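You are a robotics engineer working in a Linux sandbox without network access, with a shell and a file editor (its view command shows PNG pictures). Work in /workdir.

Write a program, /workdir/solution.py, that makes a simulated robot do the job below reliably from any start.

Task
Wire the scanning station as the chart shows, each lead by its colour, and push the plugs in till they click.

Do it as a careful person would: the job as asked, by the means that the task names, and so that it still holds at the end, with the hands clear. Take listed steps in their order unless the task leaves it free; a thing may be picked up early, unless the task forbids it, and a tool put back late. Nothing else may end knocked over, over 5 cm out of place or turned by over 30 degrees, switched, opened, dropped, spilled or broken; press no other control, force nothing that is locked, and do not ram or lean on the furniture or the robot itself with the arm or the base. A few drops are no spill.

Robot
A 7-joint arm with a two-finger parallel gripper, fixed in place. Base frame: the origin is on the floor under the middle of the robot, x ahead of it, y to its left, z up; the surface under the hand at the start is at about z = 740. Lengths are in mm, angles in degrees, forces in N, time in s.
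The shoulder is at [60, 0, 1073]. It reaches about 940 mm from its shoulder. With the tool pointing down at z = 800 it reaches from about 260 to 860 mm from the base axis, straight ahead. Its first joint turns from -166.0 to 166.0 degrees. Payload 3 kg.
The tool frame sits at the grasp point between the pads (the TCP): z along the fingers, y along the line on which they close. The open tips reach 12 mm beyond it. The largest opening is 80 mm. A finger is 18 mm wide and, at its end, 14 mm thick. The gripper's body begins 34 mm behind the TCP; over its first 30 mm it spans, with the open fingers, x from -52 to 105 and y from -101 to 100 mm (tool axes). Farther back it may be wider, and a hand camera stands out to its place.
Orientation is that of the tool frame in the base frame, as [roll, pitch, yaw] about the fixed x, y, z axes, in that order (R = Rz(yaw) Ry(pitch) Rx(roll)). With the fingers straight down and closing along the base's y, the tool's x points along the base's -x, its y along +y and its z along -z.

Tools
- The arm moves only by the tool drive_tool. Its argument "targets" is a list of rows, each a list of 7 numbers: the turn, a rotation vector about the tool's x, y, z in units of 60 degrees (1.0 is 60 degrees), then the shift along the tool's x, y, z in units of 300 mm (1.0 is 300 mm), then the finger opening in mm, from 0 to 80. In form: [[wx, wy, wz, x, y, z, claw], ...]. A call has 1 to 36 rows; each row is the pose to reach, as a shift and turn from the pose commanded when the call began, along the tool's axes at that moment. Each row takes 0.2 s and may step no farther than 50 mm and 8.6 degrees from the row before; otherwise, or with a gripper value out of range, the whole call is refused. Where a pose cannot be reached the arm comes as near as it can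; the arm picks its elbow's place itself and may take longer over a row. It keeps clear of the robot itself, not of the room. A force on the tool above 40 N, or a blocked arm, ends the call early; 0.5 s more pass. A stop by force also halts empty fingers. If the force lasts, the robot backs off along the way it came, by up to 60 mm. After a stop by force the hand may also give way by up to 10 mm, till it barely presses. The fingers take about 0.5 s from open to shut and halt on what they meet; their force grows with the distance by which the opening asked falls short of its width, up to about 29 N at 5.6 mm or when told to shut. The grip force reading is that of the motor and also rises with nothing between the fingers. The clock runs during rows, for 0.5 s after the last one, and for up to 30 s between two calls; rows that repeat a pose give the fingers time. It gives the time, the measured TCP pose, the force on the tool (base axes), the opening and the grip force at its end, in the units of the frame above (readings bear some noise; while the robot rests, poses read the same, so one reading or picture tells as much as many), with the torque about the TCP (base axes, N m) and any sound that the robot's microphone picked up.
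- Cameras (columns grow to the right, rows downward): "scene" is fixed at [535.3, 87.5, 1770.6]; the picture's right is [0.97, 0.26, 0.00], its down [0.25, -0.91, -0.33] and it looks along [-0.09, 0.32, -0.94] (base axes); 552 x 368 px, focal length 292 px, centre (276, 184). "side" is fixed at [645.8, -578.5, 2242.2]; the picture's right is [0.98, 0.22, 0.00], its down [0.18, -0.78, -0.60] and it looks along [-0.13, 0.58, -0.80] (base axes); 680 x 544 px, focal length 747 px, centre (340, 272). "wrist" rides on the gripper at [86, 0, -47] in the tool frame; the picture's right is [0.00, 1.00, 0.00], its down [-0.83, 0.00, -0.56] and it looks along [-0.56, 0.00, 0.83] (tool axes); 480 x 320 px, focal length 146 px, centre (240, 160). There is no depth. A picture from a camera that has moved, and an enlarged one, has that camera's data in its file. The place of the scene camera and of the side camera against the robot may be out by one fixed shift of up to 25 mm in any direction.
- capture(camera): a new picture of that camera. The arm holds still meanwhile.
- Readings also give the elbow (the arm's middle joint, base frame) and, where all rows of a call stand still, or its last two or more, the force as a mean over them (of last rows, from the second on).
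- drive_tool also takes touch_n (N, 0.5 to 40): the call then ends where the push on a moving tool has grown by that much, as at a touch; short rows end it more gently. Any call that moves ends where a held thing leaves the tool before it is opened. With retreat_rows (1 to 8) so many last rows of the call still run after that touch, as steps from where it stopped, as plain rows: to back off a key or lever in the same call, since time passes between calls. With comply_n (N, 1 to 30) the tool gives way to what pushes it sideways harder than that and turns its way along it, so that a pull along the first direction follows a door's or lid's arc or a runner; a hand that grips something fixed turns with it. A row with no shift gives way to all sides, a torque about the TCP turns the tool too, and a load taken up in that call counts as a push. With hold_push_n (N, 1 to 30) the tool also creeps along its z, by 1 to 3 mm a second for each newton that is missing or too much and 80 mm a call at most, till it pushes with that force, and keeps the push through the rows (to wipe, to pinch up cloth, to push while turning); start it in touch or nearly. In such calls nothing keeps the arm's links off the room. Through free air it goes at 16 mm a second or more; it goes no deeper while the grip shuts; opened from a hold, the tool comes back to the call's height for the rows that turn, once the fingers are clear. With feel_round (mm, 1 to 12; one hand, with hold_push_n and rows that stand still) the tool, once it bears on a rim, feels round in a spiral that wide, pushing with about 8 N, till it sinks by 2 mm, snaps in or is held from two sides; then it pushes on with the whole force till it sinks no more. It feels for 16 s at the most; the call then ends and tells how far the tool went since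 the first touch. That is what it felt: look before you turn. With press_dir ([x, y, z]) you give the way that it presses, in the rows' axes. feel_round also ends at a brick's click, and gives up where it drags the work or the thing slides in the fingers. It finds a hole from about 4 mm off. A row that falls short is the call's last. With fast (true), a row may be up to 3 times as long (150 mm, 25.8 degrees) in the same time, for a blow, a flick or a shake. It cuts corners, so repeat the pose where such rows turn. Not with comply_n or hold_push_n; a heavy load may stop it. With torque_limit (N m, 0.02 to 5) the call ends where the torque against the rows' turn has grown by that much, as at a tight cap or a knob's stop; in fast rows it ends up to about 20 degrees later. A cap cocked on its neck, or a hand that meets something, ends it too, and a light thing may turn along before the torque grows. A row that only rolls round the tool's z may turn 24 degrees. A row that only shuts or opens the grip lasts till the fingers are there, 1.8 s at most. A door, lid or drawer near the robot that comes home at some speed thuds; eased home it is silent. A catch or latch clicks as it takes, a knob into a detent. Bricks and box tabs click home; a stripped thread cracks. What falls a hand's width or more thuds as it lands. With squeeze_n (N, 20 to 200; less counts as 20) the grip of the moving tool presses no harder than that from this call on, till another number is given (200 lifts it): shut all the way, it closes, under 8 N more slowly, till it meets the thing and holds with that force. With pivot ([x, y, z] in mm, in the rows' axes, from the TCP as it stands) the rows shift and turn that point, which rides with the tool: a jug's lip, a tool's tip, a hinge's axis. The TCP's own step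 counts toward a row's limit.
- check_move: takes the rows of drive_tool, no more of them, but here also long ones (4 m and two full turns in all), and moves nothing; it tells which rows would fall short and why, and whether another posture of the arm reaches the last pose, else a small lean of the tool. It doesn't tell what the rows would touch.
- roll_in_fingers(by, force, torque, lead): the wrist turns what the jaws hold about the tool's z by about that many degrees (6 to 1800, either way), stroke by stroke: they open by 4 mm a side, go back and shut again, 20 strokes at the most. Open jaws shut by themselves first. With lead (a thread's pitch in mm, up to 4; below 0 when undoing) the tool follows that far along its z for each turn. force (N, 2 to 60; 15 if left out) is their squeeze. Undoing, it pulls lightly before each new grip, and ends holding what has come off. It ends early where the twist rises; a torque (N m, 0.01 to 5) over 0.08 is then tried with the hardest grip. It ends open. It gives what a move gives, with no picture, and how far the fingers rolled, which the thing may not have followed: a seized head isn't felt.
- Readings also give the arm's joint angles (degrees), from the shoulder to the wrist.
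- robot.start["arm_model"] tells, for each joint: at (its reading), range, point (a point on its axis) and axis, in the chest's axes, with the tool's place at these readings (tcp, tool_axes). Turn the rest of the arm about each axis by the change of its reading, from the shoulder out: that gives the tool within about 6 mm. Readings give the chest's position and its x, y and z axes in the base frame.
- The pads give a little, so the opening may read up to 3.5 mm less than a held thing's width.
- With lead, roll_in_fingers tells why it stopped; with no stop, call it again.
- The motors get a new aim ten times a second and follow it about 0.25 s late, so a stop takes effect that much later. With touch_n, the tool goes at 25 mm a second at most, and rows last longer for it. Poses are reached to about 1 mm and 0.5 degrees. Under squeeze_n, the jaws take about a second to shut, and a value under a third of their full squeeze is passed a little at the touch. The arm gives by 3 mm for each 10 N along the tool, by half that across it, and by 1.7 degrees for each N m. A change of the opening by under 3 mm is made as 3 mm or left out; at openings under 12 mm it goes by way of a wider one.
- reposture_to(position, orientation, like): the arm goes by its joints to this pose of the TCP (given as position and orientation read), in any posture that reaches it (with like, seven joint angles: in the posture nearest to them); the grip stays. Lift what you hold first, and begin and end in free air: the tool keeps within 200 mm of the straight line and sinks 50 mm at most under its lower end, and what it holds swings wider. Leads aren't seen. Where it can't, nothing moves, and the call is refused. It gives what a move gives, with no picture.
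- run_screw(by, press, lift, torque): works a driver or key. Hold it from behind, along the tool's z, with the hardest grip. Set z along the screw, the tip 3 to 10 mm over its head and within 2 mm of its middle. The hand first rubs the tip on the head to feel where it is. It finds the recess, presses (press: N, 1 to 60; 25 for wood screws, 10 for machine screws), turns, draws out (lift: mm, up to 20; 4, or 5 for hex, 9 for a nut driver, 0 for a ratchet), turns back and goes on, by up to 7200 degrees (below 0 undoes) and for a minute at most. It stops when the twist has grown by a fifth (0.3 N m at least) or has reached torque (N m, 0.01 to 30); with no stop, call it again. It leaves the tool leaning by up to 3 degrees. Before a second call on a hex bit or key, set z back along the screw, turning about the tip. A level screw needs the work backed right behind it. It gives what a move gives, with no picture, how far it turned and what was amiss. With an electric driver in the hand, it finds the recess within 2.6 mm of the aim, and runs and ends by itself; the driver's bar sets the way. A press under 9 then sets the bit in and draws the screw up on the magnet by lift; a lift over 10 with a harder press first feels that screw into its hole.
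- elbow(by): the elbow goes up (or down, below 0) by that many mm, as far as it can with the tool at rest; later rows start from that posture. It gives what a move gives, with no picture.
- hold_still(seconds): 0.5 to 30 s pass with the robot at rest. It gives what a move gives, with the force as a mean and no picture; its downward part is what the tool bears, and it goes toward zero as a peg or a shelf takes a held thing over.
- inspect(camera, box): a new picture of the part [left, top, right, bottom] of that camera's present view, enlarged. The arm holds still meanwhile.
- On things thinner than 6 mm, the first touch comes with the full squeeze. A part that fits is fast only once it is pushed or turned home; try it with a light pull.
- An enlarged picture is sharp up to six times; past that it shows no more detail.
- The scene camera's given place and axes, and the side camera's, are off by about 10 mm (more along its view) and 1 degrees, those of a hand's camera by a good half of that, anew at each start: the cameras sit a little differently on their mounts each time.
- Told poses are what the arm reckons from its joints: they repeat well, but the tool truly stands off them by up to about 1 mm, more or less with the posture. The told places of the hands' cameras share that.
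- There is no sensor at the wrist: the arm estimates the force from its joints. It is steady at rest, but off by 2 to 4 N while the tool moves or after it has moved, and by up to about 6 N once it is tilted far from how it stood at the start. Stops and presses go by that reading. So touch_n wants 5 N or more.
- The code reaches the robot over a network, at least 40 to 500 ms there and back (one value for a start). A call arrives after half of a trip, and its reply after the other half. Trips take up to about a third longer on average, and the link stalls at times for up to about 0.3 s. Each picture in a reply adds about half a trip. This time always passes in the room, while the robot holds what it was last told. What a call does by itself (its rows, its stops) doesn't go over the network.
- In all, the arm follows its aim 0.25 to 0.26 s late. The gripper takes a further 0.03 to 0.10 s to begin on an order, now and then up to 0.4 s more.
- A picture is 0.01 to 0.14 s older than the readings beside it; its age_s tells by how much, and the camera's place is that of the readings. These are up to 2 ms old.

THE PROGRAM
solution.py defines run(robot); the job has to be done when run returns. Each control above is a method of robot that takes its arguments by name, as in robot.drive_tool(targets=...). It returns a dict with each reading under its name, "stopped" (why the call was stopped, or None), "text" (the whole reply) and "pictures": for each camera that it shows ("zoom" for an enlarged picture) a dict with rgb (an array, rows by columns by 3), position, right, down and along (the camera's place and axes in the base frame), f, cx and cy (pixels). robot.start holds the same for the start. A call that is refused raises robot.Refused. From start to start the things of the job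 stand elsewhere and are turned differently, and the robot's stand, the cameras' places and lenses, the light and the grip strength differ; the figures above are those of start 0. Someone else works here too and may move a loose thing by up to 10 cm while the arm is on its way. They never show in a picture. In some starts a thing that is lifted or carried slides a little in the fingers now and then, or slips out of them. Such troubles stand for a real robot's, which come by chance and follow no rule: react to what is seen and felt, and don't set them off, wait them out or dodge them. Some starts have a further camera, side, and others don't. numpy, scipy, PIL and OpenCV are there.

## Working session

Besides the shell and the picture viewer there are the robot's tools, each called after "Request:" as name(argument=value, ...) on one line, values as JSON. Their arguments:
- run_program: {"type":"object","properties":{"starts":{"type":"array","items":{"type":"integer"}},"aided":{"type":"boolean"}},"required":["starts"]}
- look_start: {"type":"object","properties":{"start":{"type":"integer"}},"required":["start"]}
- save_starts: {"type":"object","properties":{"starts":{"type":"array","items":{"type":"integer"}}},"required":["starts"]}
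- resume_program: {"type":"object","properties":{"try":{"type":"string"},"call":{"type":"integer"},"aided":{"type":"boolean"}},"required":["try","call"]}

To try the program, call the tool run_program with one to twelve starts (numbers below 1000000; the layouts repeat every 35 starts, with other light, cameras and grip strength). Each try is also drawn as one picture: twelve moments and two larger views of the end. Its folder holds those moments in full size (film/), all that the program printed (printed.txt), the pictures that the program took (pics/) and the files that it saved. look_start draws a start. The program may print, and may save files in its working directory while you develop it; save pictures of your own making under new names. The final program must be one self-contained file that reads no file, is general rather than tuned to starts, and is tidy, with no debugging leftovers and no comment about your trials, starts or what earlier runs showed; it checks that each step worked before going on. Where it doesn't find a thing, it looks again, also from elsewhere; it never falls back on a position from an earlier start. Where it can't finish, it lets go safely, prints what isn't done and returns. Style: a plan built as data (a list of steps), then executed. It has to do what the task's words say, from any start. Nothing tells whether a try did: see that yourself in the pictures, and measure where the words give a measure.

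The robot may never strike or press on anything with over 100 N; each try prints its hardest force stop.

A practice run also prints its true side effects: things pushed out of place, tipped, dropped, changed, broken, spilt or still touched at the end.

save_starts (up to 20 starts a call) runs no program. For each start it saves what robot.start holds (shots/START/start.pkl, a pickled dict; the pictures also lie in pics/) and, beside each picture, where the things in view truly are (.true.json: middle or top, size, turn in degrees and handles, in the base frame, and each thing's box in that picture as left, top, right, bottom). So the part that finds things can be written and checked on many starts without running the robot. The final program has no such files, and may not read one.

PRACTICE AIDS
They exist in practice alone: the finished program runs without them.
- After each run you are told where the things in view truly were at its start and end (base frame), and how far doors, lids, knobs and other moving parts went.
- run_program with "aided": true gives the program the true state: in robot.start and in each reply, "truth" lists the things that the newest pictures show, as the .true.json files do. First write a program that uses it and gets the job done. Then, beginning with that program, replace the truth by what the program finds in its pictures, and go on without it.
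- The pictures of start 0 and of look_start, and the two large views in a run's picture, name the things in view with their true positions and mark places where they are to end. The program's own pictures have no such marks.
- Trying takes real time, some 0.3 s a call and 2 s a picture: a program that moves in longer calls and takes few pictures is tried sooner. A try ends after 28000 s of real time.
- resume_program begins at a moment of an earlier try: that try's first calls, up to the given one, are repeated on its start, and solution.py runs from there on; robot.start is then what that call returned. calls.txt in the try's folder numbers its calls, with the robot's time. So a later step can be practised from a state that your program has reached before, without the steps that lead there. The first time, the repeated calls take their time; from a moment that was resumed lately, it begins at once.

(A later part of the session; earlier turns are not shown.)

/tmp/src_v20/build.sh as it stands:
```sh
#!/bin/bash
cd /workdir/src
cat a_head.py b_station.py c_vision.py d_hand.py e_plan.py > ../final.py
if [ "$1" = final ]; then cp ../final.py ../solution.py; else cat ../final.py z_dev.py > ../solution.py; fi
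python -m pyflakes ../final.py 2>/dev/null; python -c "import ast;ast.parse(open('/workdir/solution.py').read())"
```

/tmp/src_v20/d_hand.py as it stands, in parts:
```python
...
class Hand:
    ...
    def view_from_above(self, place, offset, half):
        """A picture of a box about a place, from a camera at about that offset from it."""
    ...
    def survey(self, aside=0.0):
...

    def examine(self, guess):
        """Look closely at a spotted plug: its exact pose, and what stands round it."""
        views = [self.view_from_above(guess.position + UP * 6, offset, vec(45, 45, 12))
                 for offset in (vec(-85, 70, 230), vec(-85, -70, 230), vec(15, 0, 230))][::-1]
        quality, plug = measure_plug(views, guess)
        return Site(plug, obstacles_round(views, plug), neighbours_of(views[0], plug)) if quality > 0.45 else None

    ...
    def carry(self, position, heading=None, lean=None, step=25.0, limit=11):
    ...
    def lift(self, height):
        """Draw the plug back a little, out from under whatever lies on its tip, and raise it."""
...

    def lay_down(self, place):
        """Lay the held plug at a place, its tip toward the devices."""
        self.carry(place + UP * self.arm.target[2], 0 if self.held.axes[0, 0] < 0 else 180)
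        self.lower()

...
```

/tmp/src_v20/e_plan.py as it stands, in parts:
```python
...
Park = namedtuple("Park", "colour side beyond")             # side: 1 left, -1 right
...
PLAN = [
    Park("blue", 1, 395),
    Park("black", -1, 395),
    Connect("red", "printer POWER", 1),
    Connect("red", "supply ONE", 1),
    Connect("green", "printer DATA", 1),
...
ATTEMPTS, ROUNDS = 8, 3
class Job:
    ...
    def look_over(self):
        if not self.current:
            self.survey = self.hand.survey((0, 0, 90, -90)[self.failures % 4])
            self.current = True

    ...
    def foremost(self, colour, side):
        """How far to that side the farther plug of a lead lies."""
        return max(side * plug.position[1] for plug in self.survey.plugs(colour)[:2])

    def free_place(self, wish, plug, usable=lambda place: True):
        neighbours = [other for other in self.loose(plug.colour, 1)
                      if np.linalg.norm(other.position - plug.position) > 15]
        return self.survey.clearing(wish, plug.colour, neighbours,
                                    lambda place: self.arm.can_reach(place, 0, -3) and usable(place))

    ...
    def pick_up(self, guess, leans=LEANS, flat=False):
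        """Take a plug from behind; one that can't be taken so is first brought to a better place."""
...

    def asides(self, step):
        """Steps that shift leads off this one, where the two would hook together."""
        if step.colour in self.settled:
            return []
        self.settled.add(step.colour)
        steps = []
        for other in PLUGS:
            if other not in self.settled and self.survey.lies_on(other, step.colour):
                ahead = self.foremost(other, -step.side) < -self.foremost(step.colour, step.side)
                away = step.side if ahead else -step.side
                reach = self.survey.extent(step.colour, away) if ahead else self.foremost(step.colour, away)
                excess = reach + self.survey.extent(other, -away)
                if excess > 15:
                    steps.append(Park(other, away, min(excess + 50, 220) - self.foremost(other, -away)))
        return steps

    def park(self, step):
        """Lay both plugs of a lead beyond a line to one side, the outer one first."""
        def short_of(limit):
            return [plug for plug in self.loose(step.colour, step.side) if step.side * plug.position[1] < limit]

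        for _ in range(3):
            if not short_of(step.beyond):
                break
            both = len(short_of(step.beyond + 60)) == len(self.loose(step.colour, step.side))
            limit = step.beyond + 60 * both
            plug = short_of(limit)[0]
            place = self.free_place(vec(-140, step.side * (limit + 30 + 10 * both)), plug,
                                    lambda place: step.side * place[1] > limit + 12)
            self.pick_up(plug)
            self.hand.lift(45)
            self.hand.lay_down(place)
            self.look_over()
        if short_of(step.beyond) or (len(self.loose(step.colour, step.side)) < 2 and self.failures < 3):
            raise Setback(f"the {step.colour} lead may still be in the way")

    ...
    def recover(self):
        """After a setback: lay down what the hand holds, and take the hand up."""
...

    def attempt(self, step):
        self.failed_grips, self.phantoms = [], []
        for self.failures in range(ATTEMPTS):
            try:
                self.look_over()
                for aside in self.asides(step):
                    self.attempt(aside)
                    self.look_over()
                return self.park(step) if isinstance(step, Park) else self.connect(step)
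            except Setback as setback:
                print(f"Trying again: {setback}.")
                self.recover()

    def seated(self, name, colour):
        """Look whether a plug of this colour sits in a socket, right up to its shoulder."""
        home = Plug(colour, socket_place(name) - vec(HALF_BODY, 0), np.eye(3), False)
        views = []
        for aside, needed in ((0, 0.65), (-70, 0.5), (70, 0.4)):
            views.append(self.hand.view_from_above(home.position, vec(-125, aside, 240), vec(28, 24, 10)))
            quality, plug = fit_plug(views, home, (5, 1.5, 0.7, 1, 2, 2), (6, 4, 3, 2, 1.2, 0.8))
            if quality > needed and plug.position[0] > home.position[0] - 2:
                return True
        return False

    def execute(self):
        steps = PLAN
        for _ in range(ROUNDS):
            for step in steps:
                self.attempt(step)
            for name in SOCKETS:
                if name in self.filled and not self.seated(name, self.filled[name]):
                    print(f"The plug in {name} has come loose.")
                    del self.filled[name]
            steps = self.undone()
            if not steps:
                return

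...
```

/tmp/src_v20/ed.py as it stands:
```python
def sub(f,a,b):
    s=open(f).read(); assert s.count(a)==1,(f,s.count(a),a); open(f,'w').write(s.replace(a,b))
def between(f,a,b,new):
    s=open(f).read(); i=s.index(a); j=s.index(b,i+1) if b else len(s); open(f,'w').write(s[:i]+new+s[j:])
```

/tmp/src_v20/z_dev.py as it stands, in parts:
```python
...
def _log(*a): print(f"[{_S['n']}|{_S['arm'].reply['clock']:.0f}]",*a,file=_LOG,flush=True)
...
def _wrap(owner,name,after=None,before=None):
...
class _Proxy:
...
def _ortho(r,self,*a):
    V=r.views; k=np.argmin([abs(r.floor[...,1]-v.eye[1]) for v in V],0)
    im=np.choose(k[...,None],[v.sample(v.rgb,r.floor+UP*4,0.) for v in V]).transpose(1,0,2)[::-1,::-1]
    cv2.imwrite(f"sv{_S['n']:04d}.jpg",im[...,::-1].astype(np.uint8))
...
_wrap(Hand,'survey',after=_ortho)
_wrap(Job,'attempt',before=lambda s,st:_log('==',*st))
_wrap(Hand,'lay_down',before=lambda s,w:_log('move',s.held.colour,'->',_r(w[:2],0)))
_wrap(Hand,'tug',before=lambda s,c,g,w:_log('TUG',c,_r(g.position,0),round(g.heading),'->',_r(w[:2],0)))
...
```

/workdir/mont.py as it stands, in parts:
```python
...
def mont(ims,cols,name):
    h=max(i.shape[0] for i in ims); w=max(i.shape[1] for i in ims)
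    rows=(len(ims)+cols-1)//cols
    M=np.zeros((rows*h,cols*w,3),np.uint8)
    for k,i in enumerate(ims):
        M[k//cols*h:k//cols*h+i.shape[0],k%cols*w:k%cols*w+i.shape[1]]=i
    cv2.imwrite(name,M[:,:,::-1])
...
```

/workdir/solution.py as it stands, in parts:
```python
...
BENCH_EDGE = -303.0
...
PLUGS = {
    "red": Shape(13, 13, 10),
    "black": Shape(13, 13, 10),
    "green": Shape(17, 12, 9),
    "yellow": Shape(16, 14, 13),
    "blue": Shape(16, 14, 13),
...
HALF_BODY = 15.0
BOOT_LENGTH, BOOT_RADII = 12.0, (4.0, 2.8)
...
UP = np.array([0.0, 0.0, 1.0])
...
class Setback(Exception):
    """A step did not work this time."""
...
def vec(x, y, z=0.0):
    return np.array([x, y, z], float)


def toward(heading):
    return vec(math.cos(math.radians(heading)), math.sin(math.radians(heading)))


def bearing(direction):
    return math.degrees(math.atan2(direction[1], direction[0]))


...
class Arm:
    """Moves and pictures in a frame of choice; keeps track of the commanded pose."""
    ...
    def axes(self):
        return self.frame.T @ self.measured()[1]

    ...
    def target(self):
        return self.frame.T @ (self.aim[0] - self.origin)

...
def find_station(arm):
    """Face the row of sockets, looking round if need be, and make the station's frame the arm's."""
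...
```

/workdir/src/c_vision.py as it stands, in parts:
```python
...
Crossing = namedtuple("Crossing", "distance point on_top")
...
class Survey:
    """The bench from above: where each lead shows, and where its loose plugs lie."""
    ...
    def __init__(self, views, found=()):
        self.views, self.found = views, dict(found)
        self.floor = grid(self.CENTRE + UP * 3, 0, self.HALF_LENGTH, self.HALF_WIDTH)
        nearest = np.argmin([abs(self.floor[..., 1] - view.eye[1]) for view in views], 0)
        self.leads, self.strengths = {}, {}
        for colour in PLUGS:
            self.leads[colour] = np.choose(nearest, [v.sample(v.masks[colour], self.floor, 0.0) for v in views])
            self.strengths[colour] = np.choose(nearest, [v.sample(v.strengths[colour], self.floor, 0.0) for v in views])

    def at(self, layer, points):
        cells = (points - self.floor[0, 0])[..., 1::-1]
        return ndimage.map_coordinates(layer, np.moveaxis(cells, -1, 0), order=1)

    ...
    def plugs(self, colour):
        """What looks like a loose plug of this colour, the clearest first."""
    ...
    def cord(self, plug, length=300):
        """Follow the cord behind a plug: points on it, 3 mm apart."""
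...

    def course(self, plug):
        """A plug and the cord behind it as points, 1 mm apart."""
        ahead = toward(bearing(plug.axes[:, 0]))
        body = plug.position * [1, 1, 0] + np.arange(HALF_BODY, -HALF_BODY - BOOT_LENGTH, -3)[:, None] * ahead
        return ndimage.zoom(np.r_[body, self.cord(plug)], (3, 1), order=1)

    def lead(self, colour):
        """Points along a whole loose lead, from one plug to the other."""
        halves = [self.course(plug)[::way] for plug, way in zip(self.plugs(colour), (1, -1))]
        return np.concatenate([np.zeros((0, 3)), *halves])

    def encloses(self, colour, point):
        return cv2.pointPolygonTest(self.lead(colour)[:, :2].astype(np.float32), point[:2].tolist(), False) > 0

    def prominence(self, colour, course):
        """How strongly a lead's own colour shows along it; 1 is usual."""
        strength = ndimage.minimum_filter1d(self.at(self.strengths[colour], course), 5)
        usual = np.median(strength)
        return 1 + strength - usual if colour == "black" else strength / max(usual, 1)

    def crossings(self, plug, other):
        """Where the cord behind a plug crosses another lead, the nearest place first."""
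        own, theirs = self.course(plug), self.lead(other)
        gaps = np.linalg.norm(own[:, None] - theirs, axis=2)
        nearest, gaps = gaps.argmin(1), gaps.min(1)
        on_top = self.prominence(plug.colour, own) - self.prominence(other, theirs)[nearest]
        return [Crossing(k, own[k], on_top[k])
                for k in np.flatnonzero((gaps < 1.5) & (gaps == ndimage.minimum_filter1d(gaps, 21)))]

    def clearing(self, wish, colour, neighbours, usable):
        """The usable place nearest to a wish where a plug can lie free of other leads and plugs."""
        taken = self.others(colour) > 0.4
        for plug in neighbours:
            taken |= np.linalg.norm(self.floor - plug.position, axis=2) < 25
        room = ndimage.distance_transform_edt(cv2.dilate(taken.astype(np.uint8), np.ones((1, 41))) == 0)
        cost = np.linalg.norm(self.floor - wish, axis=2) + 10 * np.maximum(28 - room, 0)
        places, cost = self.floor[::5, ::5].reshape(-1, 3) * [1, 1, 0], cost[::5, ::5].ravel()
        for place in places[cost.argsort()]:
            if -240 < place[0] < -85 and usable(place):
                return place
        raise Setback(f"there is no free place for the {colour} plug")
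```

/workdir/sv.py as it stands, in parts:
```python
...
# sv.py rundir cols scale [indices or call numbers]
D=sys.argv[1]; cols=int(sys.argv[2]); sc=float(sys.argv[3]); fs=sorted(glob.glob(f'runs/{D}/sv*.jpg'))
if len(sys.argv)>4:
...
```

```bash
cd /workdir/src; python - <<'E'
from ed import *
between('c_vision.py','    def course(','    def clearing(','''    def course(self, plug):
        """A plug and the cord behind it as points, 1 mm apart."""
        ahead = toward(bearing(plug.axes[:, 0]))
        body = plug.position * [1, 1, 0] + np.arange(HALF_BODY, -HALF_BODY - BOOT_LENGTH, -3)[:, None] * ahead
        return ndimage.zoom(np.r_[body, self.cord(plug)], (3, 1), order=1)

    def lead(self, colour):
        """Points along a whole loose lead, from one plug to the other."""
        if colour not in self.traced:
            halves = [self.course(plug)[::way] for plug, way in zip(self.plugs(colour), (1, -1))]
            self.traced[colour] = np.concatenate(halves)
        return self.traced[colour]

    def encloses(self, colour, point):
        return cv2.pointPolygonTest(self.lead(colour)[:, :2].astype(np.float32), point[:2].tolist(), False) > 0

    def prominence(self, colour, course):
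        """How strongly a lead's own colour shows along it; 1 is usual."""
        strength = ndimage.minimum_filter1d(self.at(self.strengths[colour], course), 5)
        usual = np.median(strength)
        return 1 + strength - usual if colour == "black" else strength / max(usual, 1)

    def crossings(self, plug, other):
        """Where the cord behind a plug crosses another lead, the nearest place first."""
        own, theirs = self.course(plug), self.lead(other)
        gaps = np.linalg.norm(own[:, None] - theirs, axis=2)
        nearest, gaps = gaps.argmin(1), gaps.min(1)
        on_top = self.prominence(plug.colour, own) > self.prominence(other, theirs)[nearest]
        return [Crossing(k, own[k], on_top[k])
                for k in np.flatnonzero((gaps < 1.5) & (gaps == ndimage.minimum_filter1d(gaps, 21)))]

    def uppermost(self, colour, other):
        """The colours that are on top where two leads cross: none, one, or both if they are hooked together."""
        if not (self.plugs(colour) and self.plugs(other)):
            return set()
        return {colour if crossing.on_top else other
                for plug in self.plugs(colour)[:2] for crossing in self.crossings(plug, other)}

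''')
sub('c_vision.py','self.views, self.found = views, dict(found)','self.views, self.found, self.traced = views, dict(found), {}')
sub('d_hand.py','''    def examine(self, guess):''','''    def close_survey(self, survey, colours):
        """A closer look at some leads of a survey, with what hangs of them over the bench's edge."""
        points = np.concatenate([survey.lead(colour) for colour in colours])
        low, high = points.min(0) - vec(20, 30), points.max(0) + vec(20, 30)
        if low[0] < BENCH_EDGE - 25:
            low[0] = BENCH_EDGE - 130
        view = self.view_from_above((low + high) / 2, vec(-30, 0, 340), (high - low) / 2)
        return Survey([view], survey.found)

    def examine(self, guess):''')
sub('d_hand.py','''    def lay_down(self, place):
        """Lay the held plug at a place, its tip toward the devices."""
        self.carry(place + UP * self.arm.target[2], 0 if self.held.axes[0, 0] < 0 else 180)''','''    def lay_down(self, place, heading=0.0):
        """Lay the held plug at a place, by default with its tip toward the devices."""
        self.carry(place + UP * self.arm.target[2], heading + 180 * (self.held.axes[0, 0] > 0))''')
between('e_plan.py','    def asides(','    def park(','''    def unhook(self, pair, colours):
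        """Take the plug whose cord runs first over and then under the other lead, and lay it inside that one."""
        choices = [(crossings[0].distance, plug, other, crossings[-1].point)
                   for colour, other in (colours, colours[::-1]) for plug in pair.plugs(colour)[:2]
                   if (crossings := pair.crossings(plug, other)) and crossings[0].on_top]
        if not choices:
            raise Setback("the {} and {} leads are tangled".format(*colours))
        _, plug, other, anchor = min(choices, key=lambda choice: choice[0])
        wish = np.mean([end.position - 55 * end.axes[:, 0] for end in pair.plugs(other)[:2]], 0)
        place = self.free_place(wish, plug,
                                lambda place: pair.encloses(other, place) != pair.encloses(other, plug.position))
        self.pick_up(plug)
        self.hand.lift(65)
        self.hand.lay_down(place, np.clip(bearing(place - anchor), -40, 40))

    def next_aside(self, step, other):
        """The step that has to come first for two leads to part cleanly, if any."""
        colours = (step.colour, other)
        for _ in range(3):
            if not self.survey.uppermost(*colours):
                return None
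            pair = self.hand.close_survey(self.survey, colours)
            tops = pair.uppermost(*colours)
            if len(tops) < 2:
                break
            self.unhook(pair, colours)
            self.look_over()
        if len(tops) != 1:
            return None
        top, under = colours if step.colour in tops else colours[::-1]
        away = 1 if pair.lead(top)[:, 1].mean() > pair.lead(under)[:, 1].mean() else -1
        if any(pair.encloses(top, plug.position) for plug in pair.plugs(under)[:2]) and top == step.colour:
            return Park(top, away, self.foremost(under, away) + 45)
        if top == other:
            reach = (away * pair.lead(under)[:, 1]).max() if away == step.side else self.foremost(under, away)
            excess = reach - (away * pair.lead(top)[:, 1]).min()
            if excess > 15:
                return Park(top, away, min(excess + 50, 220) - self.foremost(top, -away))
        return None

    def clear_way(self, step):
        """Part the lead of a step from those that it would drag along."""
        for other in PLUGS:
            for _ in range(2 * (other not in self.settled)):
                aside = self.insist(self.next_aside, step, other)
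                if aside is None:
                    break
                self.carry_out(aside)
                self.settled.discard(other)

''')
between('e_plan.py','    def attempt(','    def seated(','''    def insist(self, action, *arguments):
        """Try an action till it works, from a fresh survey each time."""
        self.failed_grips, self.phantoms = [], []
        for self.failures in range(ATTEMPTS):
            try:
                self.look_over()
                return action(*arguments)
            except Setback as setback:
                print(f"Trying again: {setback}.")
                self.recover()
        return None

    def carry_out(self, step):
        if step.colour not in self.settled:
            self.settled.add(step.colour)
            self.clear_way(step)
        self.insist(self.park if isinstance(step, Park) else self.connect, step)

''')
sub('e_plan.py','self.attempt(step)\n','self.carry_out(step)\n')
sub('e_plan.py','self.hand.lift(45)','self.hand.lift(55)')
sub('z_dev.py',"_wrap(Job,'attempt',","_wrap(Job,'unhook',before=lambda s,p,c:_log('UNHOOK',*c))\n_wrap(Hand,'close_survey',after=lambda r,s,sv,c:(_ortho(r,s),_log('pair',*c,[[(int(x.distance),int(x.on_top)) for x in r.crossings(p,b)] for a,b in (c,c[::-1]) for p in r.plugs(a)[:2]])))\n_wrap(Job,'carry_out',")
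sub('z_dev.py',"before=lambda s,w:_log('move'","before=lambda s,w,*a:_log('move'")
sub('z_dev.py',".transpose(1,0,2)[::-1,::-1]",".transpose(1,0,2)[::-1,::-1][:(330 if len(V)>1 else 400)]")
E
cat /workdir/mont.py
cat > x3.py <<'E'

def run(robot):
    robot=_Proxy(robot); arm=Arm(robot); job=Job(arm)
    find_station(arm); job.look_over()
    order=['blue','red','green','yellow','black']
    for step in [PLAN[0],PLAN[1],PLAN[2],PLAN[4]]:
        _log('== clear',*step)
        job.settled.add(step.colour); job.clear_way(step)
    job.look_over()
E
./build.sh; cat x3.py >> ../solution.py
```

```text
import pickle,cv2,numpy as np,sys
def mont(ims,cols,name):
    h=max(i.shape[0] for i in ims); w=max(i.shape[1] for i in ims)
    rows=(len(ims)+cols-1)//cols
    M=np.zeros((rows*h,cols*w,3),np.uint8)
    for k,i in enumerate(ims):
        M[k//cols*h:k//cols*h+i.shape[0],k%cols*w:k%cols*w+i.shape[1]]=i
    cv2.imwrite(name,M[:,:,::-1])
if __name__=='__main__':
  for cam in ['scene','side','wrist']:
    ims=[]
    for s in range(35):
        d=pickle.load(open(f'shots/{s}/start.pkl','rb'))
        if cam=='scene': print(s,d['position'],d['orientation'],d['chest position'],{c:(p['rgb'].shape[:2],p['f']) for c,p in d['pictures'].items()},d['pictures']['scene']['position'])
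        if cam in d['pictures']:
            im=d['pictures'][cam]['rgb'].copy()
            cv2.putText(im,str(s),(5,25),0,0.9,(255,0,255),2)
            ims.append(im)
    for k in range(0,len(ims),9): mont(ims[k:k+9],3,f'v/{cam}{k//9}.png')
```

Request:
run_program(starts=[106,114,117,120,125,127,130,135,137], aided=true)

```text
start 106: the program ran to its end; ended at 172 s after 106 calls; force stops 0; side effects: none; picture: runs/021_start106/film.png
truly, at the start (base frame, mm): red lead middle [349.0, 365.0, 743.0]; red plug middle [365.0, 485.0, 746.0], turned -25.0 degrees; red plug middle [430.0, 455.0, 746.0], turned -25.0 degrees; black lead middle [676.0, 65.0, 743.0]; black plug middle [776.0, 133.0, 746.0], turned -74.0 degrees; black plug middle [796.0, 63.0, 746.0], turned -74.0 degrees; green lead middle [516.0, 256.0, 744.0]; green plug middle [541.0, 374.0, 746.0], turned -28.0 degrees; green plug middle [605.0, 340.0, 746.0], turned -28.0 degrees; yellow lead middle [591.0, 155.0, 745.0]; yellow plug middle [662.0, 253.0, 748.0], turned -52.0 degrees; yellow plug middle [704.0, 205.0, 747.0], turned -53.0 degrees; blue lead middle [211.0, 541.0, 743.0]; blue plug middle [299.0, 625.0, 747.0], turned -63.0 degrees; blue plug middle [331.0, 561.0, 747.0], turned -63.0 degrees
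truly, at the end (base frame, mm): red lead middle [349.0, 365.0, 743.0]; red plug middle [365.0, 485.0, 746.0], turned -25.0 degrees; red plug middle [430.0, 455.0, 746.0], turned -25.0 degrees; black lead middle [676.0, 65.0, 743.0]; black plug middle [776.0, 133.0, 746.0], turned -74.0 degrees; black plug middle [796.0, 63.0, 746.0], turned -74.0 degrees; green lead middle [405.0, 278.0, 744.0]; green plug middle [452.0, 405.0, 746.0], turned -26.0 degrees; green plug middle [478.0, 353.0, 746.0], turned -31.0 degrees; yellow lead middle [565.0, 157.0, 744.0]; yellow plug middle [545.0, 313.0, 747.0], turned -9.0 degrees; yellow plug middle [705.0, 205.0, 747.0], turned -51.0 degrees; blue lead middle [211.0, 541.0, 743.0]; blue plug middle [299.0, 625.0, 747.0], turned -63.0 degrees; blue plug middle [331.0, 561.0, 747.0], turned -63.0 degrees

start 114: the program ran to its end; ended at 305 s after 160 calls; force stops 0; side effects: none; picture: runs/021_start114/film.png
truly, at the start (base frame, mm): red lead middle [229.0, 479.0, 747.0]; red plug middle [315.0, 558.0, 746.0], turned 137.0 degrees; red plug middle [312.0, 429.0, 746.0], turned 53.0 degrees; black lead middle [610.0, 63.0, 744.0]; black plug middle [702.0, 137.0, 746.0], turned -72.0 degrees; black plug middle [733.0, 69.0, 746.0], turned -69.0 degrees; green lead middle [366.0, 315.0, 743.0]; green plug middle [376.0, 427.0, 746.0], turned -29.0 degrees; green plug middle [479.0, 405.0, 746.0], turned -39.0 degrees; yellow lead middle [519.0, 139.0, 744.0]; yellow plug middle [551.0, 256.0, 747.0], turned -28.0 degrees; yellow plug middle [614.0, 222.0, 747.0], turned -30.0 degrees; blue lead middle [174.0, 558.0, 743.0]; blue plug middle [228.0, 668.0, 747.0], turned -43.0 degrees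; blue plug middle [280.0, 619.0, 747.0], turned -43.0 degrees
truly, at the end (base frame, mm): red lead middle [229.0, 479.0, 747.0]; red plug middle [315.0, 558.0, 746.0], turned 137.0 degrees; red plug middle [312.0, 429.0, 746.0], turned 53.0 degrees; black lead middle [573.0, 43.0, 741.0]; black plug middle [529.0, 189.0, 746.0], turned -3.0 degrees; black plug middle [732.0, 70.0, 746.0], turned -71.0 degrees; green lead middle [366.0, 315.0, 743.0]; green plug middle [376.0, 427.0, 746.0], turned -29.0 degrees; green plug middle [479.0, 405.0, 746.0], turned -39.0 degrees; yellow lead middle [442.0, 220.0, 744.0]; yellow plug middle [513.0, 318.0, 747.0], turned -46.0 degrees; yellow plug middle [561.0, 267.0, 747.0], turned -54.0 degrees; blue lead middle [174.0, 558.0, 743.0]; blue plug middle [228.0, 668.0, 747.0], turned -43.0 degrees; blue plug middle [280.0, 619.0, 747.0], turned -43.0 degrees

start 117: the program ran to its end; ended at 421 s after 259 calls; force stops 0; side effects: none; picture: runs/021_start117/film.png
truly, at the start (base frame, mm): red lead middle [365.0, 398.0, 744.0]; red plug middle [403.0, 512.0, 746.0], turned -36.0 degrees; red plug middle [462.0, 470.0, 746.0], turned -36.0 degrees; black lead middle [619.0, 167.0, 745.0]; black plug middle [682.0, 276.0, 746.0], turned -56.0 degrees; black plug middle [722.0, 217.0, 746.0], turned -56.0 degrees; green lead middle [399.0, 296.0, 743.0]; green plug middle [469.0, 396.0, 747.0], turned -53.0 degrees; green plug middle [513.0, 338.0, 746.0], turned -53.0 degrees; yellow lead middle [496.0, 155.0, 742.0]; yellow plug middle [544.0, 269.0, 747.0], turned -40.0 degrees; yellow plug middle [599.0, 223.0, 747.0], turned -40.0 degrees; blue lead middle [124.0, 486.0,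 741.0]; blue plug middle [209.0, 573.0, 747.0], turned -62.0 degrees; blue plug middle [244.0, 510.0, 747.0], turned -62.0 degrees
truly, at the end (base frame, mm): red lead middle [250.0, 428.0, 743.0]; red plug middle [304.0, 544.0, 746.0], turned -34.0 degrees; red plug middle [336.0, 494.0, 746.0], turned -37.0 degrees; black lead middle [621.0, 159.0, 743.0]; black plug middle [676.0, 266.0, 746.0], turned -56.0 degrees; black plug middle [723.0, 217.0, 746.0], turned -54.0 degrees; green lead middle [384.0, 301.0, 743.0]; green plug middle [401.0, 453.0, 746.0], turned -24.0 degrees; green plug middle [513.0, 338.0, 746.0], turned -53.0 degrees; yellow lead middle [503.0, 157.0, 743.0]; yellow plug middle [563.0, 267.0, 747.0], turned -47.0 degrees; yellow plug middle [637.0, 192.0, 747.0], turned -56.0 degrees; blue lead middle [124.0, 486.0, 741.0]; blue plug middle [209.0, 573.0, 747.0], turned -62.0 degrees; blue plug middle [244.0, 510.0, 747.0], turned -62.0 degrees
Trying again: the hand had no room to take the yellow plug.

start 120: the program ran to its end; ended at 175 s after 104 calls; force stops 0; side effects: none; picture: runs/021_start120/film.png
truly, at the start (base frame, mm): red lead middle [197.0, 519.0, 743.0]; red plug middle [294.0, 591.0, 746.0], turned -71.0 degrees; red plug middle [318.0, 523.0, 746.0], turned -71.0 degrees; black lead middle [556.0, 92.0, 742.0]; black plug middle [627.0, 190.0, 746.0], turned -53.0 degrees; black plug middle [670.0, 132.0, 746.0], turned -53.0 degrees; green lead middle [450.0, 308.0, 743.0]; green plug middle [457.0, 430.0, 746.0], turned -21.0 degrees; green plug middle [531.0, 403.0, 747.0], turned -25.0 degrees; yellow lead middle [504.0, 274.0, 744.0]; yellow plug middle [590.0, 363.0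, 747.0], turned -62.0 degrees; yellow plug middle [624.0, 299.0, 747.0], turned -61.0 degrees; blue lead middle [114.0, 615.0, 743.0]; blue plug middle [153.0, 730.0, 747.0], turned -36.0 degrees; blue plug middle [212.0, 688.0, 747.0], turned -36.0 degrees
truly, at the end (base frame, mm): red lead middle [197.0, 519.0, 743.0]; red plug middle [294.0, 591.0, 746.0], turned -71.0 degrees; red plug middle [318.0, 523.0, 746.0], turned -71.0 degrees; black lead middle [556.0, 92.0, 742.0]; black plug middle [624.0, 193.0, 746.0], turned -51.0 degrees; black plug middle [670.0, 132.0, 746.0], turned -53.0 degrees; green lead middle [446.0, 277.0, 743.0]; green plug middle [457.0, 430.0, 746.0], turned -21.0 degrees; green plug middle [583.0, 310.0, 746.0], turned -56.0 degrees; yellow lead middle [581.0, 87.0, 745.0]; yellow plug middle [659.0, 173.0, 747.0], turned -53.0 degrees; yellow plug middle [713.0, 118.0, 747.0], turned -71.0 degrees; blue lead middle [114.0, 615.0, 743.0]; blue plug middle [153.0, 730.0, 747.0], turned -36.0 degrees; blue plug middle [212.0, 688.0, 747.0], turned -36.0 degrees

start 125: the program ran to its end; ended at 167 s after 104 calls; force stops 0; side effects: none; picture: runs/021_start125/film.png
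truly, at the start (base frame, mm): red lead middle [235.0, 508.0, 743.0]; red plug middle [324.0, 589.0, 746.0], turned -65.0 degrees; red plug middle [354.0, 524.0, 746.0], turned -65.0 degrees; black lead middle [671.0, 118.0, 743.0]; black plug middle [761.0, 199.0, 746.0], turned -65.0 degrees; black plug middle [791.0, 133.0, 746.0], turned -65.0 degrees; green lead middle [356.0, 329.0, 744.0]; green plug middle [437.0, 424.0, 746.0], turned -58.0 degrees; green plug middle [465.0, 360.0, 746.0], turned -51.0 degrees; yellow lead middle [484.0, 235.0, 744.0]; yellow plug middle [589.0, 302.0, 747.0], turned -71.0 degrees; yellow plug middle [607.0, 233.0, 747.0], turned -76.0 degrees; blue lead middle [141.0, 604.0, 743.0]; blue plug middle [194.0, 714.0, 747.0], turned -43.0 degrees; blue plug middle [247.0, 665.0, 747.0], turned -43.0 degrees
truly, at the end (base frame, mm): red lead middle [235.0, 508.0, 743.0]; red plug middle [324.0, 589.0, 746.0], turned -65.0 degrees; red plug middle [354.0, 524.0, 746.0], turned -65.0 degrees; black lead middle [671.0, 118.0, 743.0]; black plug middle [761.0, 199.0, 746.0], turned -65.0 degrees; black plug middle [791.0, 133.0, 746.0], turned -65.0 degrees; green lead middle [305.0, 357.0, 742.0]; green plug middle [342.0, 472.0, 746.0], turned -30.0 degrees; green plug middle [383.0, 445.0, 746.0], turned -31.0 degrees; yellow lead middle [428.0, 214.0, 742.0]; yellow plug middle [407.0, 364.0, 747.0], turned -12.0 degrees; yellow plug middle [607.0, 233.0, 747.0], turned -76.0 degrees; blue lead middle [141.0, 604.0, 743.0]; blue plug middle [194.0, 714.0, 747.0], turned -43.0 degrees; blue plug middle [247.0, 665.0, 747.0], turned -43.0 degrees

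start 127: the program ran to its end; ended at 164 s after 106 calls; force stops 0; side effects: none; picture: runs/021_start127/film.png
truly, at the start (base frame, mm): red lead middle [297.0, 504.0, 743.0]; red plug middle [368.0, 602.0, 746.0], turned -53.0 degrees; red plug middle [411.0, 544.0, 746.0], turned -53.0 degrees; black lead middle [640.0, 231.0, 743.0]; black plug middle [698.0, 337.0, 746.0], turned -46.0 degrees; black plug middle [748.0, 285.0, 746.0], turned -46.0 degrees; green lead middle [443.0, 367.0, 744.0]; green plug middle [456.0, 489.0, 746.0], turned -23.0 degrees; green plug middle [523.0, 460.0, 746.0], turned -26.0 degrees; yellow lead middle [452.0, 334.0, 743.0]; yellow plug middle [551.0, 407.0, 748.0], turned -67.0 degrees; yellow plug middle [579.0, 341.0, 747.0], turned -72.0 degrees; blue lead middle [191.0, 596.0, 743.0]; blue plug middle [272.0, 687.0, 747.0], turned -59.0 degrees; blue plug middle [310.0, 626.0, 747.0], turned -59.0 degrees
truly, at the end (base frame, mm): red lead middle [297.0, 504.0, 743.0]; red plug middle [368.0, 602.0, 746.0], turned -53.0 degrees; red plug middle [411.0, 544.0, 746.0], turned -53.0 degrees; black lead middle [640.0, 231.0, 743.0]; black plug middle [698.0, 337.0, 746.0], turned -46.0 degrees; black plug middle [748.0, 285.0, 746.0], turned -46.0 degrees; green lead middle [328.0, 412.0, 746.0]; green plug middle [354.0, 548.0, 746.0], turned -19.0 degrees; green plug middle [414.0, 485.0, 746.0], turned -35.0 degrees; yellow lead middle [421.0, 324.0, 743.0]; yellow plug middle [466.0, 436.0, 747.0], turned -46.0 degrees; yellow plug middle [578.0, 341.0, 747.0], turned -72.0 degrees; blue lead middle [191.0, 596.0, 743.0]; blue plug middle [272.0, 687.0, 747.0], turned -59.0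 degrees; blue plug middle [310.0, 626.0, 747.0], turned -59.0 degrees

start 130: the program ran to its end; ended at 224 s after 136 calls; force stops 0; side effects: none; picture: runs/021_start130/film.png
truly, at the start (base frame, mm): red lead middle [298.0, 462.0, 743.0]; red plug middle [290.0, 583.0, 746.0], turned -14.0 degrees; red plug middle [360.0, 566.0, 746.0], turned -14.0 degrees; black lead middle [558.0, 193.0, 744.0]; black plug middle [657.0, 264.0, 746.0], turned -72.0 degrees; black plug middle [678.0, 196.0, 746.0], turned -71.0 degrees; green lead middle [384.0, 305.0, 744.0]; green plug middle [422.0, 423.0, 746.0], turned -34.0 degrees; green plug middle [482.0, 378.0, 746.0], turned -36.0 degrees; yellow lead middle [489.0, 217.0, 744.0]; yellow plug middle [522.0, 337.0, 748.0], turned -32.0 degrees; yellow plug middle [583.0, 295.0, 748.0], turned -31.0 degrees; blue lead middle [176.0, 560.0, 743.0]; blue plug middle [187.0, 681.0, 747.0], turned -22.0 degrees; blue plug middle [253.0, 654.0, 747.0], turned -22.0 degrees
truly, at the end (base frame, mm): red lead middle [298.0, 462.0, 743.0]; red plug middle [290.0, 583.0, 746.0], turned -14.0 degrees; red plug middle [360.0, 566.0, 746.0], turned -14.0 degrees; black lead middle [563.0, 180.0, 744.0]; black plug middle [657.0, 263.0, 746.0], turned -68.0 degrees; black plug middle [677.0, 193.0, 746.0], turned -63.0 degrees; green lead middle [289.0, 360.0, 742.0]; green plug middle [306.0, 488.0, 746.0], turned -25.0 degrees; green plug middle [392.0, 435.0, 746.0], turned -41.0 degrees; yellow lead middle [453.0, 184.0, 742.0]; yellow plug middle [417.0, 357.0, 747.0], turned 0.0 degrees; yellow plug middle [610.0, 206.0, 747.0], turned -59.0 degrees; blue lead middle [176.0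, 560.0, 743.0]; blue plug middle [187.0, 681.0, 747.0], turned -22.0 degrees; blue plug middle [253.0, 654.0, 747.0], turned -22.0 degrees

start 135: the program ran to its end; ended at 303 s after 183 calls; force stops 1, the hardest at 40 N; side effects: none; picture: runs/021_start135/film.png
truly, at the start (base frame, mm): red lead middle [178.0, 550.0, 744.0]; red plug middle [267.0, 632.0, 747.0], turned -65.0 degrees; red plug middle [297.0, 566.0, 746.0], turned -65.0 degrees; black lead middle [552.0, 228.0, 744.0]; black plug middle [643.0, 308.0, 746.0], turned -67.0 degrees; black plug middle [672.0, 242.0, 746.0], turned -67.0 degrees; green lead middle [307.0, 460.0, 743.0]; green plug middle [392.0, 546.0, 746.0], turned -62.0 degrees; green plug middle [426.0, 482.0, 746.0], turned -62.0 degrees; yellow lead middle [430.0, 288.0, 743.0]; yellow plug middle [467.0, 409.0, 747.0], turned -33.0 degrees; yellow plug middle [532.0, 358.0, 747.0], turned -38.0 degrees; blue lead middle [142.0, 624.0, 744.0]; blue plug middle [161.0, 745.0, 747.0], turned -26.0 degrees; blue plug middle [225.0, 713.0, 747.0], turned -25.0 degrees
truly, at the end (base frame, mm): red lead middle [151.0, 543.0, 743.0]; red plug middle [164.0, 678.0, 746.0], turned -26.0 degrees; red plug middle [297.0, 566.0, 746.0], turned -66.0 degrees; black lead middle [574.0, 95.0, 743.0]; black plug middle [648.0, 181.0, 746.0], turned -55.0 degrees; black plug middle [696.0, 132.0, 746.0], turned -64.0 degrees; green lead middle [307.0, 460.0, 743.0]; green plug middle [392.0, 546.0, 746.0], turned -62.0 degrees; green plug middle [426.0, 482.0, 746.0], turned -62.0 degrees; yellow lead middle [442.0, 265.0, 743.0]; yellow plug middle [467.0, 409.0, 747.0], turned -33.0 degrees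; yellow plug middle [613.0, 251.0, 747.0], turned -82.0 degrees; blue lead middle [17.0, 653.0, 743.0]; blue plug middle [55.0, 777.0, 747.0], turned -26.0 degrees; blue plug middle [107.0, 725.0, 747.0], turned -37.0 degrees

start 137: the program ran to its end; ended at 47 s after 29 calls; force stops 0; side effects: none; picture: runs/021_start137/film.png
truly, at the start (base frame, mm): red lead middle [294.0, 369.0, 740.0]; red plug middle [336.0, 482.0, 746.0], turned -38.0 degrees; red plug middle [393.0, 438.0, 746.0], turned -38.0 degrees; black lead middle [672.0, 195.0, 745.0]; black plug middle [733.0, 297.0, 746.0], turned -44.0 degrees; black plug middle [771.0, 257.0, 746.0], turned -42.0 degrees; green lead middle [392.0, 338.0, 743.0]; green plug middle [475.0, 450.0, 746.0], turned -52.0 degrees; green plug middle [519.0, 393.0, 746.0], turned -52.0 degrees; yellow lead middle [572.0, 221.0, 743.0]; yellow plug middle [572.0, 344.0, 747.0], turned -17.0 degrees; yellow plug middle [641.0, 323.0, 747.0], turned -16.0 degrees; blue lead middle [169.0, 633.0, 743.0]; blue plug middle [274.0, 695.0, 747.0], turned -77.0 degrees; blue plug middle [290.0, 625.0, 747.0], turned -77.0 degrees
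truly, at the end (base frame, mm): red lead middle [294.0, 369.0, 740.0]; red plug middle [336.0, 482.0, 746.0], turned -38.0 degrees; red plug middle [393.0, 438.0, 746.0], turned -38.0 degrees; black lead middle [672.0, 195.0, 745.0]; black plug middle [733.0, 297.0, 746.0], turned -44.0 degrees; black plug middle [771.0, 257.0, 746.0], turned -42.0 degrees; green lead middle [392.0, 338.0, 743.0]; green plug middle [475.0, 450.0, 746.0], turned -52.0 degrees; green plug middle [519.0, 393.0, 746.0], turned -52.0 degrees; yellow lead middle [572.0, 221.0, 743.0]; yellow plug middle [572.0, 344.0, 747.0], turned -17.0 degrees; yellow plug middle [641.0, 323.0, 747.0], turned -16.0 degrees; blue lead middle [169.0, 633.0, 743.0]; blue plug middle [274.0, 695.0, 747.0], turned -77.0 degrees; blue plug middle [290.0, 625.0, 747.0], turned -77.0 degrees
```

```bash
cd /workdir; cat > svs.py <<'E'
import sys,glob,cv2,numpy as np
from mont import mont
# svs.py scale cols y0 y1 runs... : all surveys of each run in rows, cropped to y0..y1
sc=float(sys.argv[1]); cols=int(sys.argv[2]); y0,y1=int(sys.argv[3]),int(sys.argv[4]); ims=[]
for D in sys.argv[5:]:
    a,b=0,9999
    if ':' in D: D,a,b=D.split(':'); a,b=int(a),int(b)
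    for f in sorted(glob.glob(f'runs/{D}/sv*.jpg')):
        if not a<=int(f[-8:-4])<=b: continue
        im=cv2.imread(f)[:,600-y0:600-y1,::-1]
        if im.shape[0]>340 and not int(sys.argv[2])>99 and 'P' not in __import__('os').environ: continue
        im=cv2.resize(im,None,fx=sc,fy=sc,interpolation=cv2.INTER_AREA).copy(); im[-2:]=255; im[:,-2:]=255
        cv2.putText(im,D.split('start')[1]+' '+f[-8:-4],(3,14),0,.5,(255,0,255),1); ims.append(im)
    while len(ims)%cols: ims.append(ims[-1]*0)
mont(ims,cols,'v/s.png')
E
python svs.py 0.5 4 380 -400 021_start{106,114,117,120,125,127,130,135}; for r in 021_start{106,114,117,120,125,127,130,135,137}; do echo "# $r"; grep -E "pair|UNHOOK|==|SETB|stop|TUG|heard" runs/$r/dev.log | grep -v "== clear" | cut -c1-140; done
```

```text
# 021_start106
[27|42] pair black yellow [[(141, 0), (198, 0)], [(279, 0), (336, 0)], [(127, 1), (182, 1)], []]
[29|44] pair green yellow [[(323, 1)], [(140, 0), (234, 1)], [], [(93, 1), (190, 0)]]
[29|44] UNHOOK green yellow
[56|91] pair green yellow [[(292, 1)], [(264, 1)], [], [(168, 0)]]
[56|91] == green 1 30.300051371782665
# 021_start114
[27|48] pair blue red [[(281, 0), (326, 0)], [(151, 0), (194, 0)], [(155, 1), (202, 1)], [(273, 1), (322, 1)]]
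[29|56] pair black yellow [[(276, 0)], [(129, 1), (202, 0)], [(333, 1)], [(131, 0), (201, 1)]]
[29|56] UNHOOK black yellow
[56|109] pair black yellow [[(335, 0)], [(141, 0)], [(299, 1)], [(237, 1)]]
[56|109] == yellow 1 -39.894347432470596
[108|213] pair green yellow [[(292, 0)], [(263, 0)], [(334, 1)], [(203, 1)]]
[108|213] == yellow -1 11.751146617160288
[124|240]   stop: stopped in row 5: the force on the tool changed by as much as was asked; the commanded pos [0.4, 1.5, 2.4] 15.3 [-141.3, -
[160|305] pair green yellow [[(312, 0)], [(148, 0), (243, 0)], [(95, 1), (194, 1)], []]
# 021_start117
[27|41] pair black yellow [[(240, 1)], [(130, 0)], [(30, 1), (133, 0)], []]
[27|41] UNHOOK black yellow
[54|85] pair black yellow [[(237, 0)], [(237, 0)], [(177, 1)], []]
[54|85] == yellow 1 -100.5535643350911
[85|132] TUG yellow [-142.0, -188.0, 13.0] -6 -> [-186.0, -155.0]
[95|154] SETBACK the hand had no room to take the yellow plug gap 16.3
[130|215] pair red green [[(247, 1)], [(128, 0), (230, 1)], [(88, 1), (188, 0)], []]
[130|215] UNHOOK red green
[157|259] pair red green [[(225, 1)], [(251, 1)], [(171, 0)], []]
[157|259] == red 1 181.25900127411145
[209|340] pair green yellow [[(302, 0)], [(254, 0)], [(170, 1)], []]
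[209|340] == yellow -1 80.31453988332223
# 021_start120
[27|42] pair green yellow [[(299, 0)], [(77, 1), (256, 0)], [(263, 1)], [(93, 0), (274, 1)]]
[27|42] UNHOOK green yellow
[54|90] pair green yellow [[(181, 0)], [], [(207, 1)], [(331, 1)]]
[54|90] == yellow -1 303.85511037367183
# 021_start125
[27|41] pair green yellow [[], [(110, 0), (140, 1)], [(194, 1), (225, 0)], [(312, 0), (341, 1)]]
[27|41] UNHOOK green yellow
[54|89] pair green yellow [[], [(212, 1)], [(159, 0)], []]
[54|89] == green 1 62.38386164269328
# 021_start127
[27|42] pair green yellow [[(236, 1)], [(93, 0), (320, 1)], [(283, 0)], [(54, 1), (252, 0)]]
[27|42] UNHOOK green yellow
[43|66]   stop: stopped in row 5: the force on the tool changed by as much as was asked; the commanded pos [-0.6, -0.2, 1.5] 15.2 [-144.2, 2
[54|83] pair green yellow [[], [(164, 1)], [], [(134, 0)]]
[54|83] == green 1 71.20921377078992
[106|164] pair green yellow [[(333, 1)], [(108, 1), (222, 1)], [(326, 0)], [(91, 0), (211, 0)]]
# 021_start130
[30|47] pair black yellow [[(209, 1)], [(115, 0), (267, 1)], [(330, 0)], [(75, 1), (209, 0)]]
[30|47] UNHOOK black yellow
[57|95] pair black yellow [[], [], [], []]
[59|98] pair green yellow [[], [(116, 0), (195, 1)], [], [(96, 1), (176, 0)]]
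[59|98] UNHOOK green yellow
[86|143] pair green yellow [[(234, 1)], [(319, 1)], [(161, 0)], []]
[86|143] == green 1 -0.7069465362830627
# 021_start135
[27|40] pair blue red [[(128, 0), (235, 1)], [(241, 1)], [(98, 1), (197, 0)], [(278, 0)]]
[27|40] UNHOOK blue red
[54|87] pair blue red [[(255, 1)], [(220, 1)], [(327, 0)], [(148, 0)]]
[54|87] == blue 1 357.26139593571537
[106|176] pair black yellow [[(271, 1), (316, 0)], [(157, 0), (203, 1)], [], [(117, 1), (164, 0)]]
[106|176] UNHOOK black yellow
[117|190]   stop: stopped in row 1: the force on the tool passed its limit at 40 N (the readings are from af [0.0, -0.3, 2.5] 15.1 [-98.1, -
[133|223] pair black yellow [[(238, 1)], [(237, 1)], [], [(159, 0)]]
[133|223] == black -1 350.90301321607393
# 021_start137
[27|43] pair black yellow [[(255, 1)], [(122, 1), (220, 1)], [(331, 0)], [(114, 0), (206, 0)]]
[29|46] pair red green [[(96, 0), (176, 0)], [(294, 0)], [(168, 1), (251, 1)], [(306, 1)]]
```

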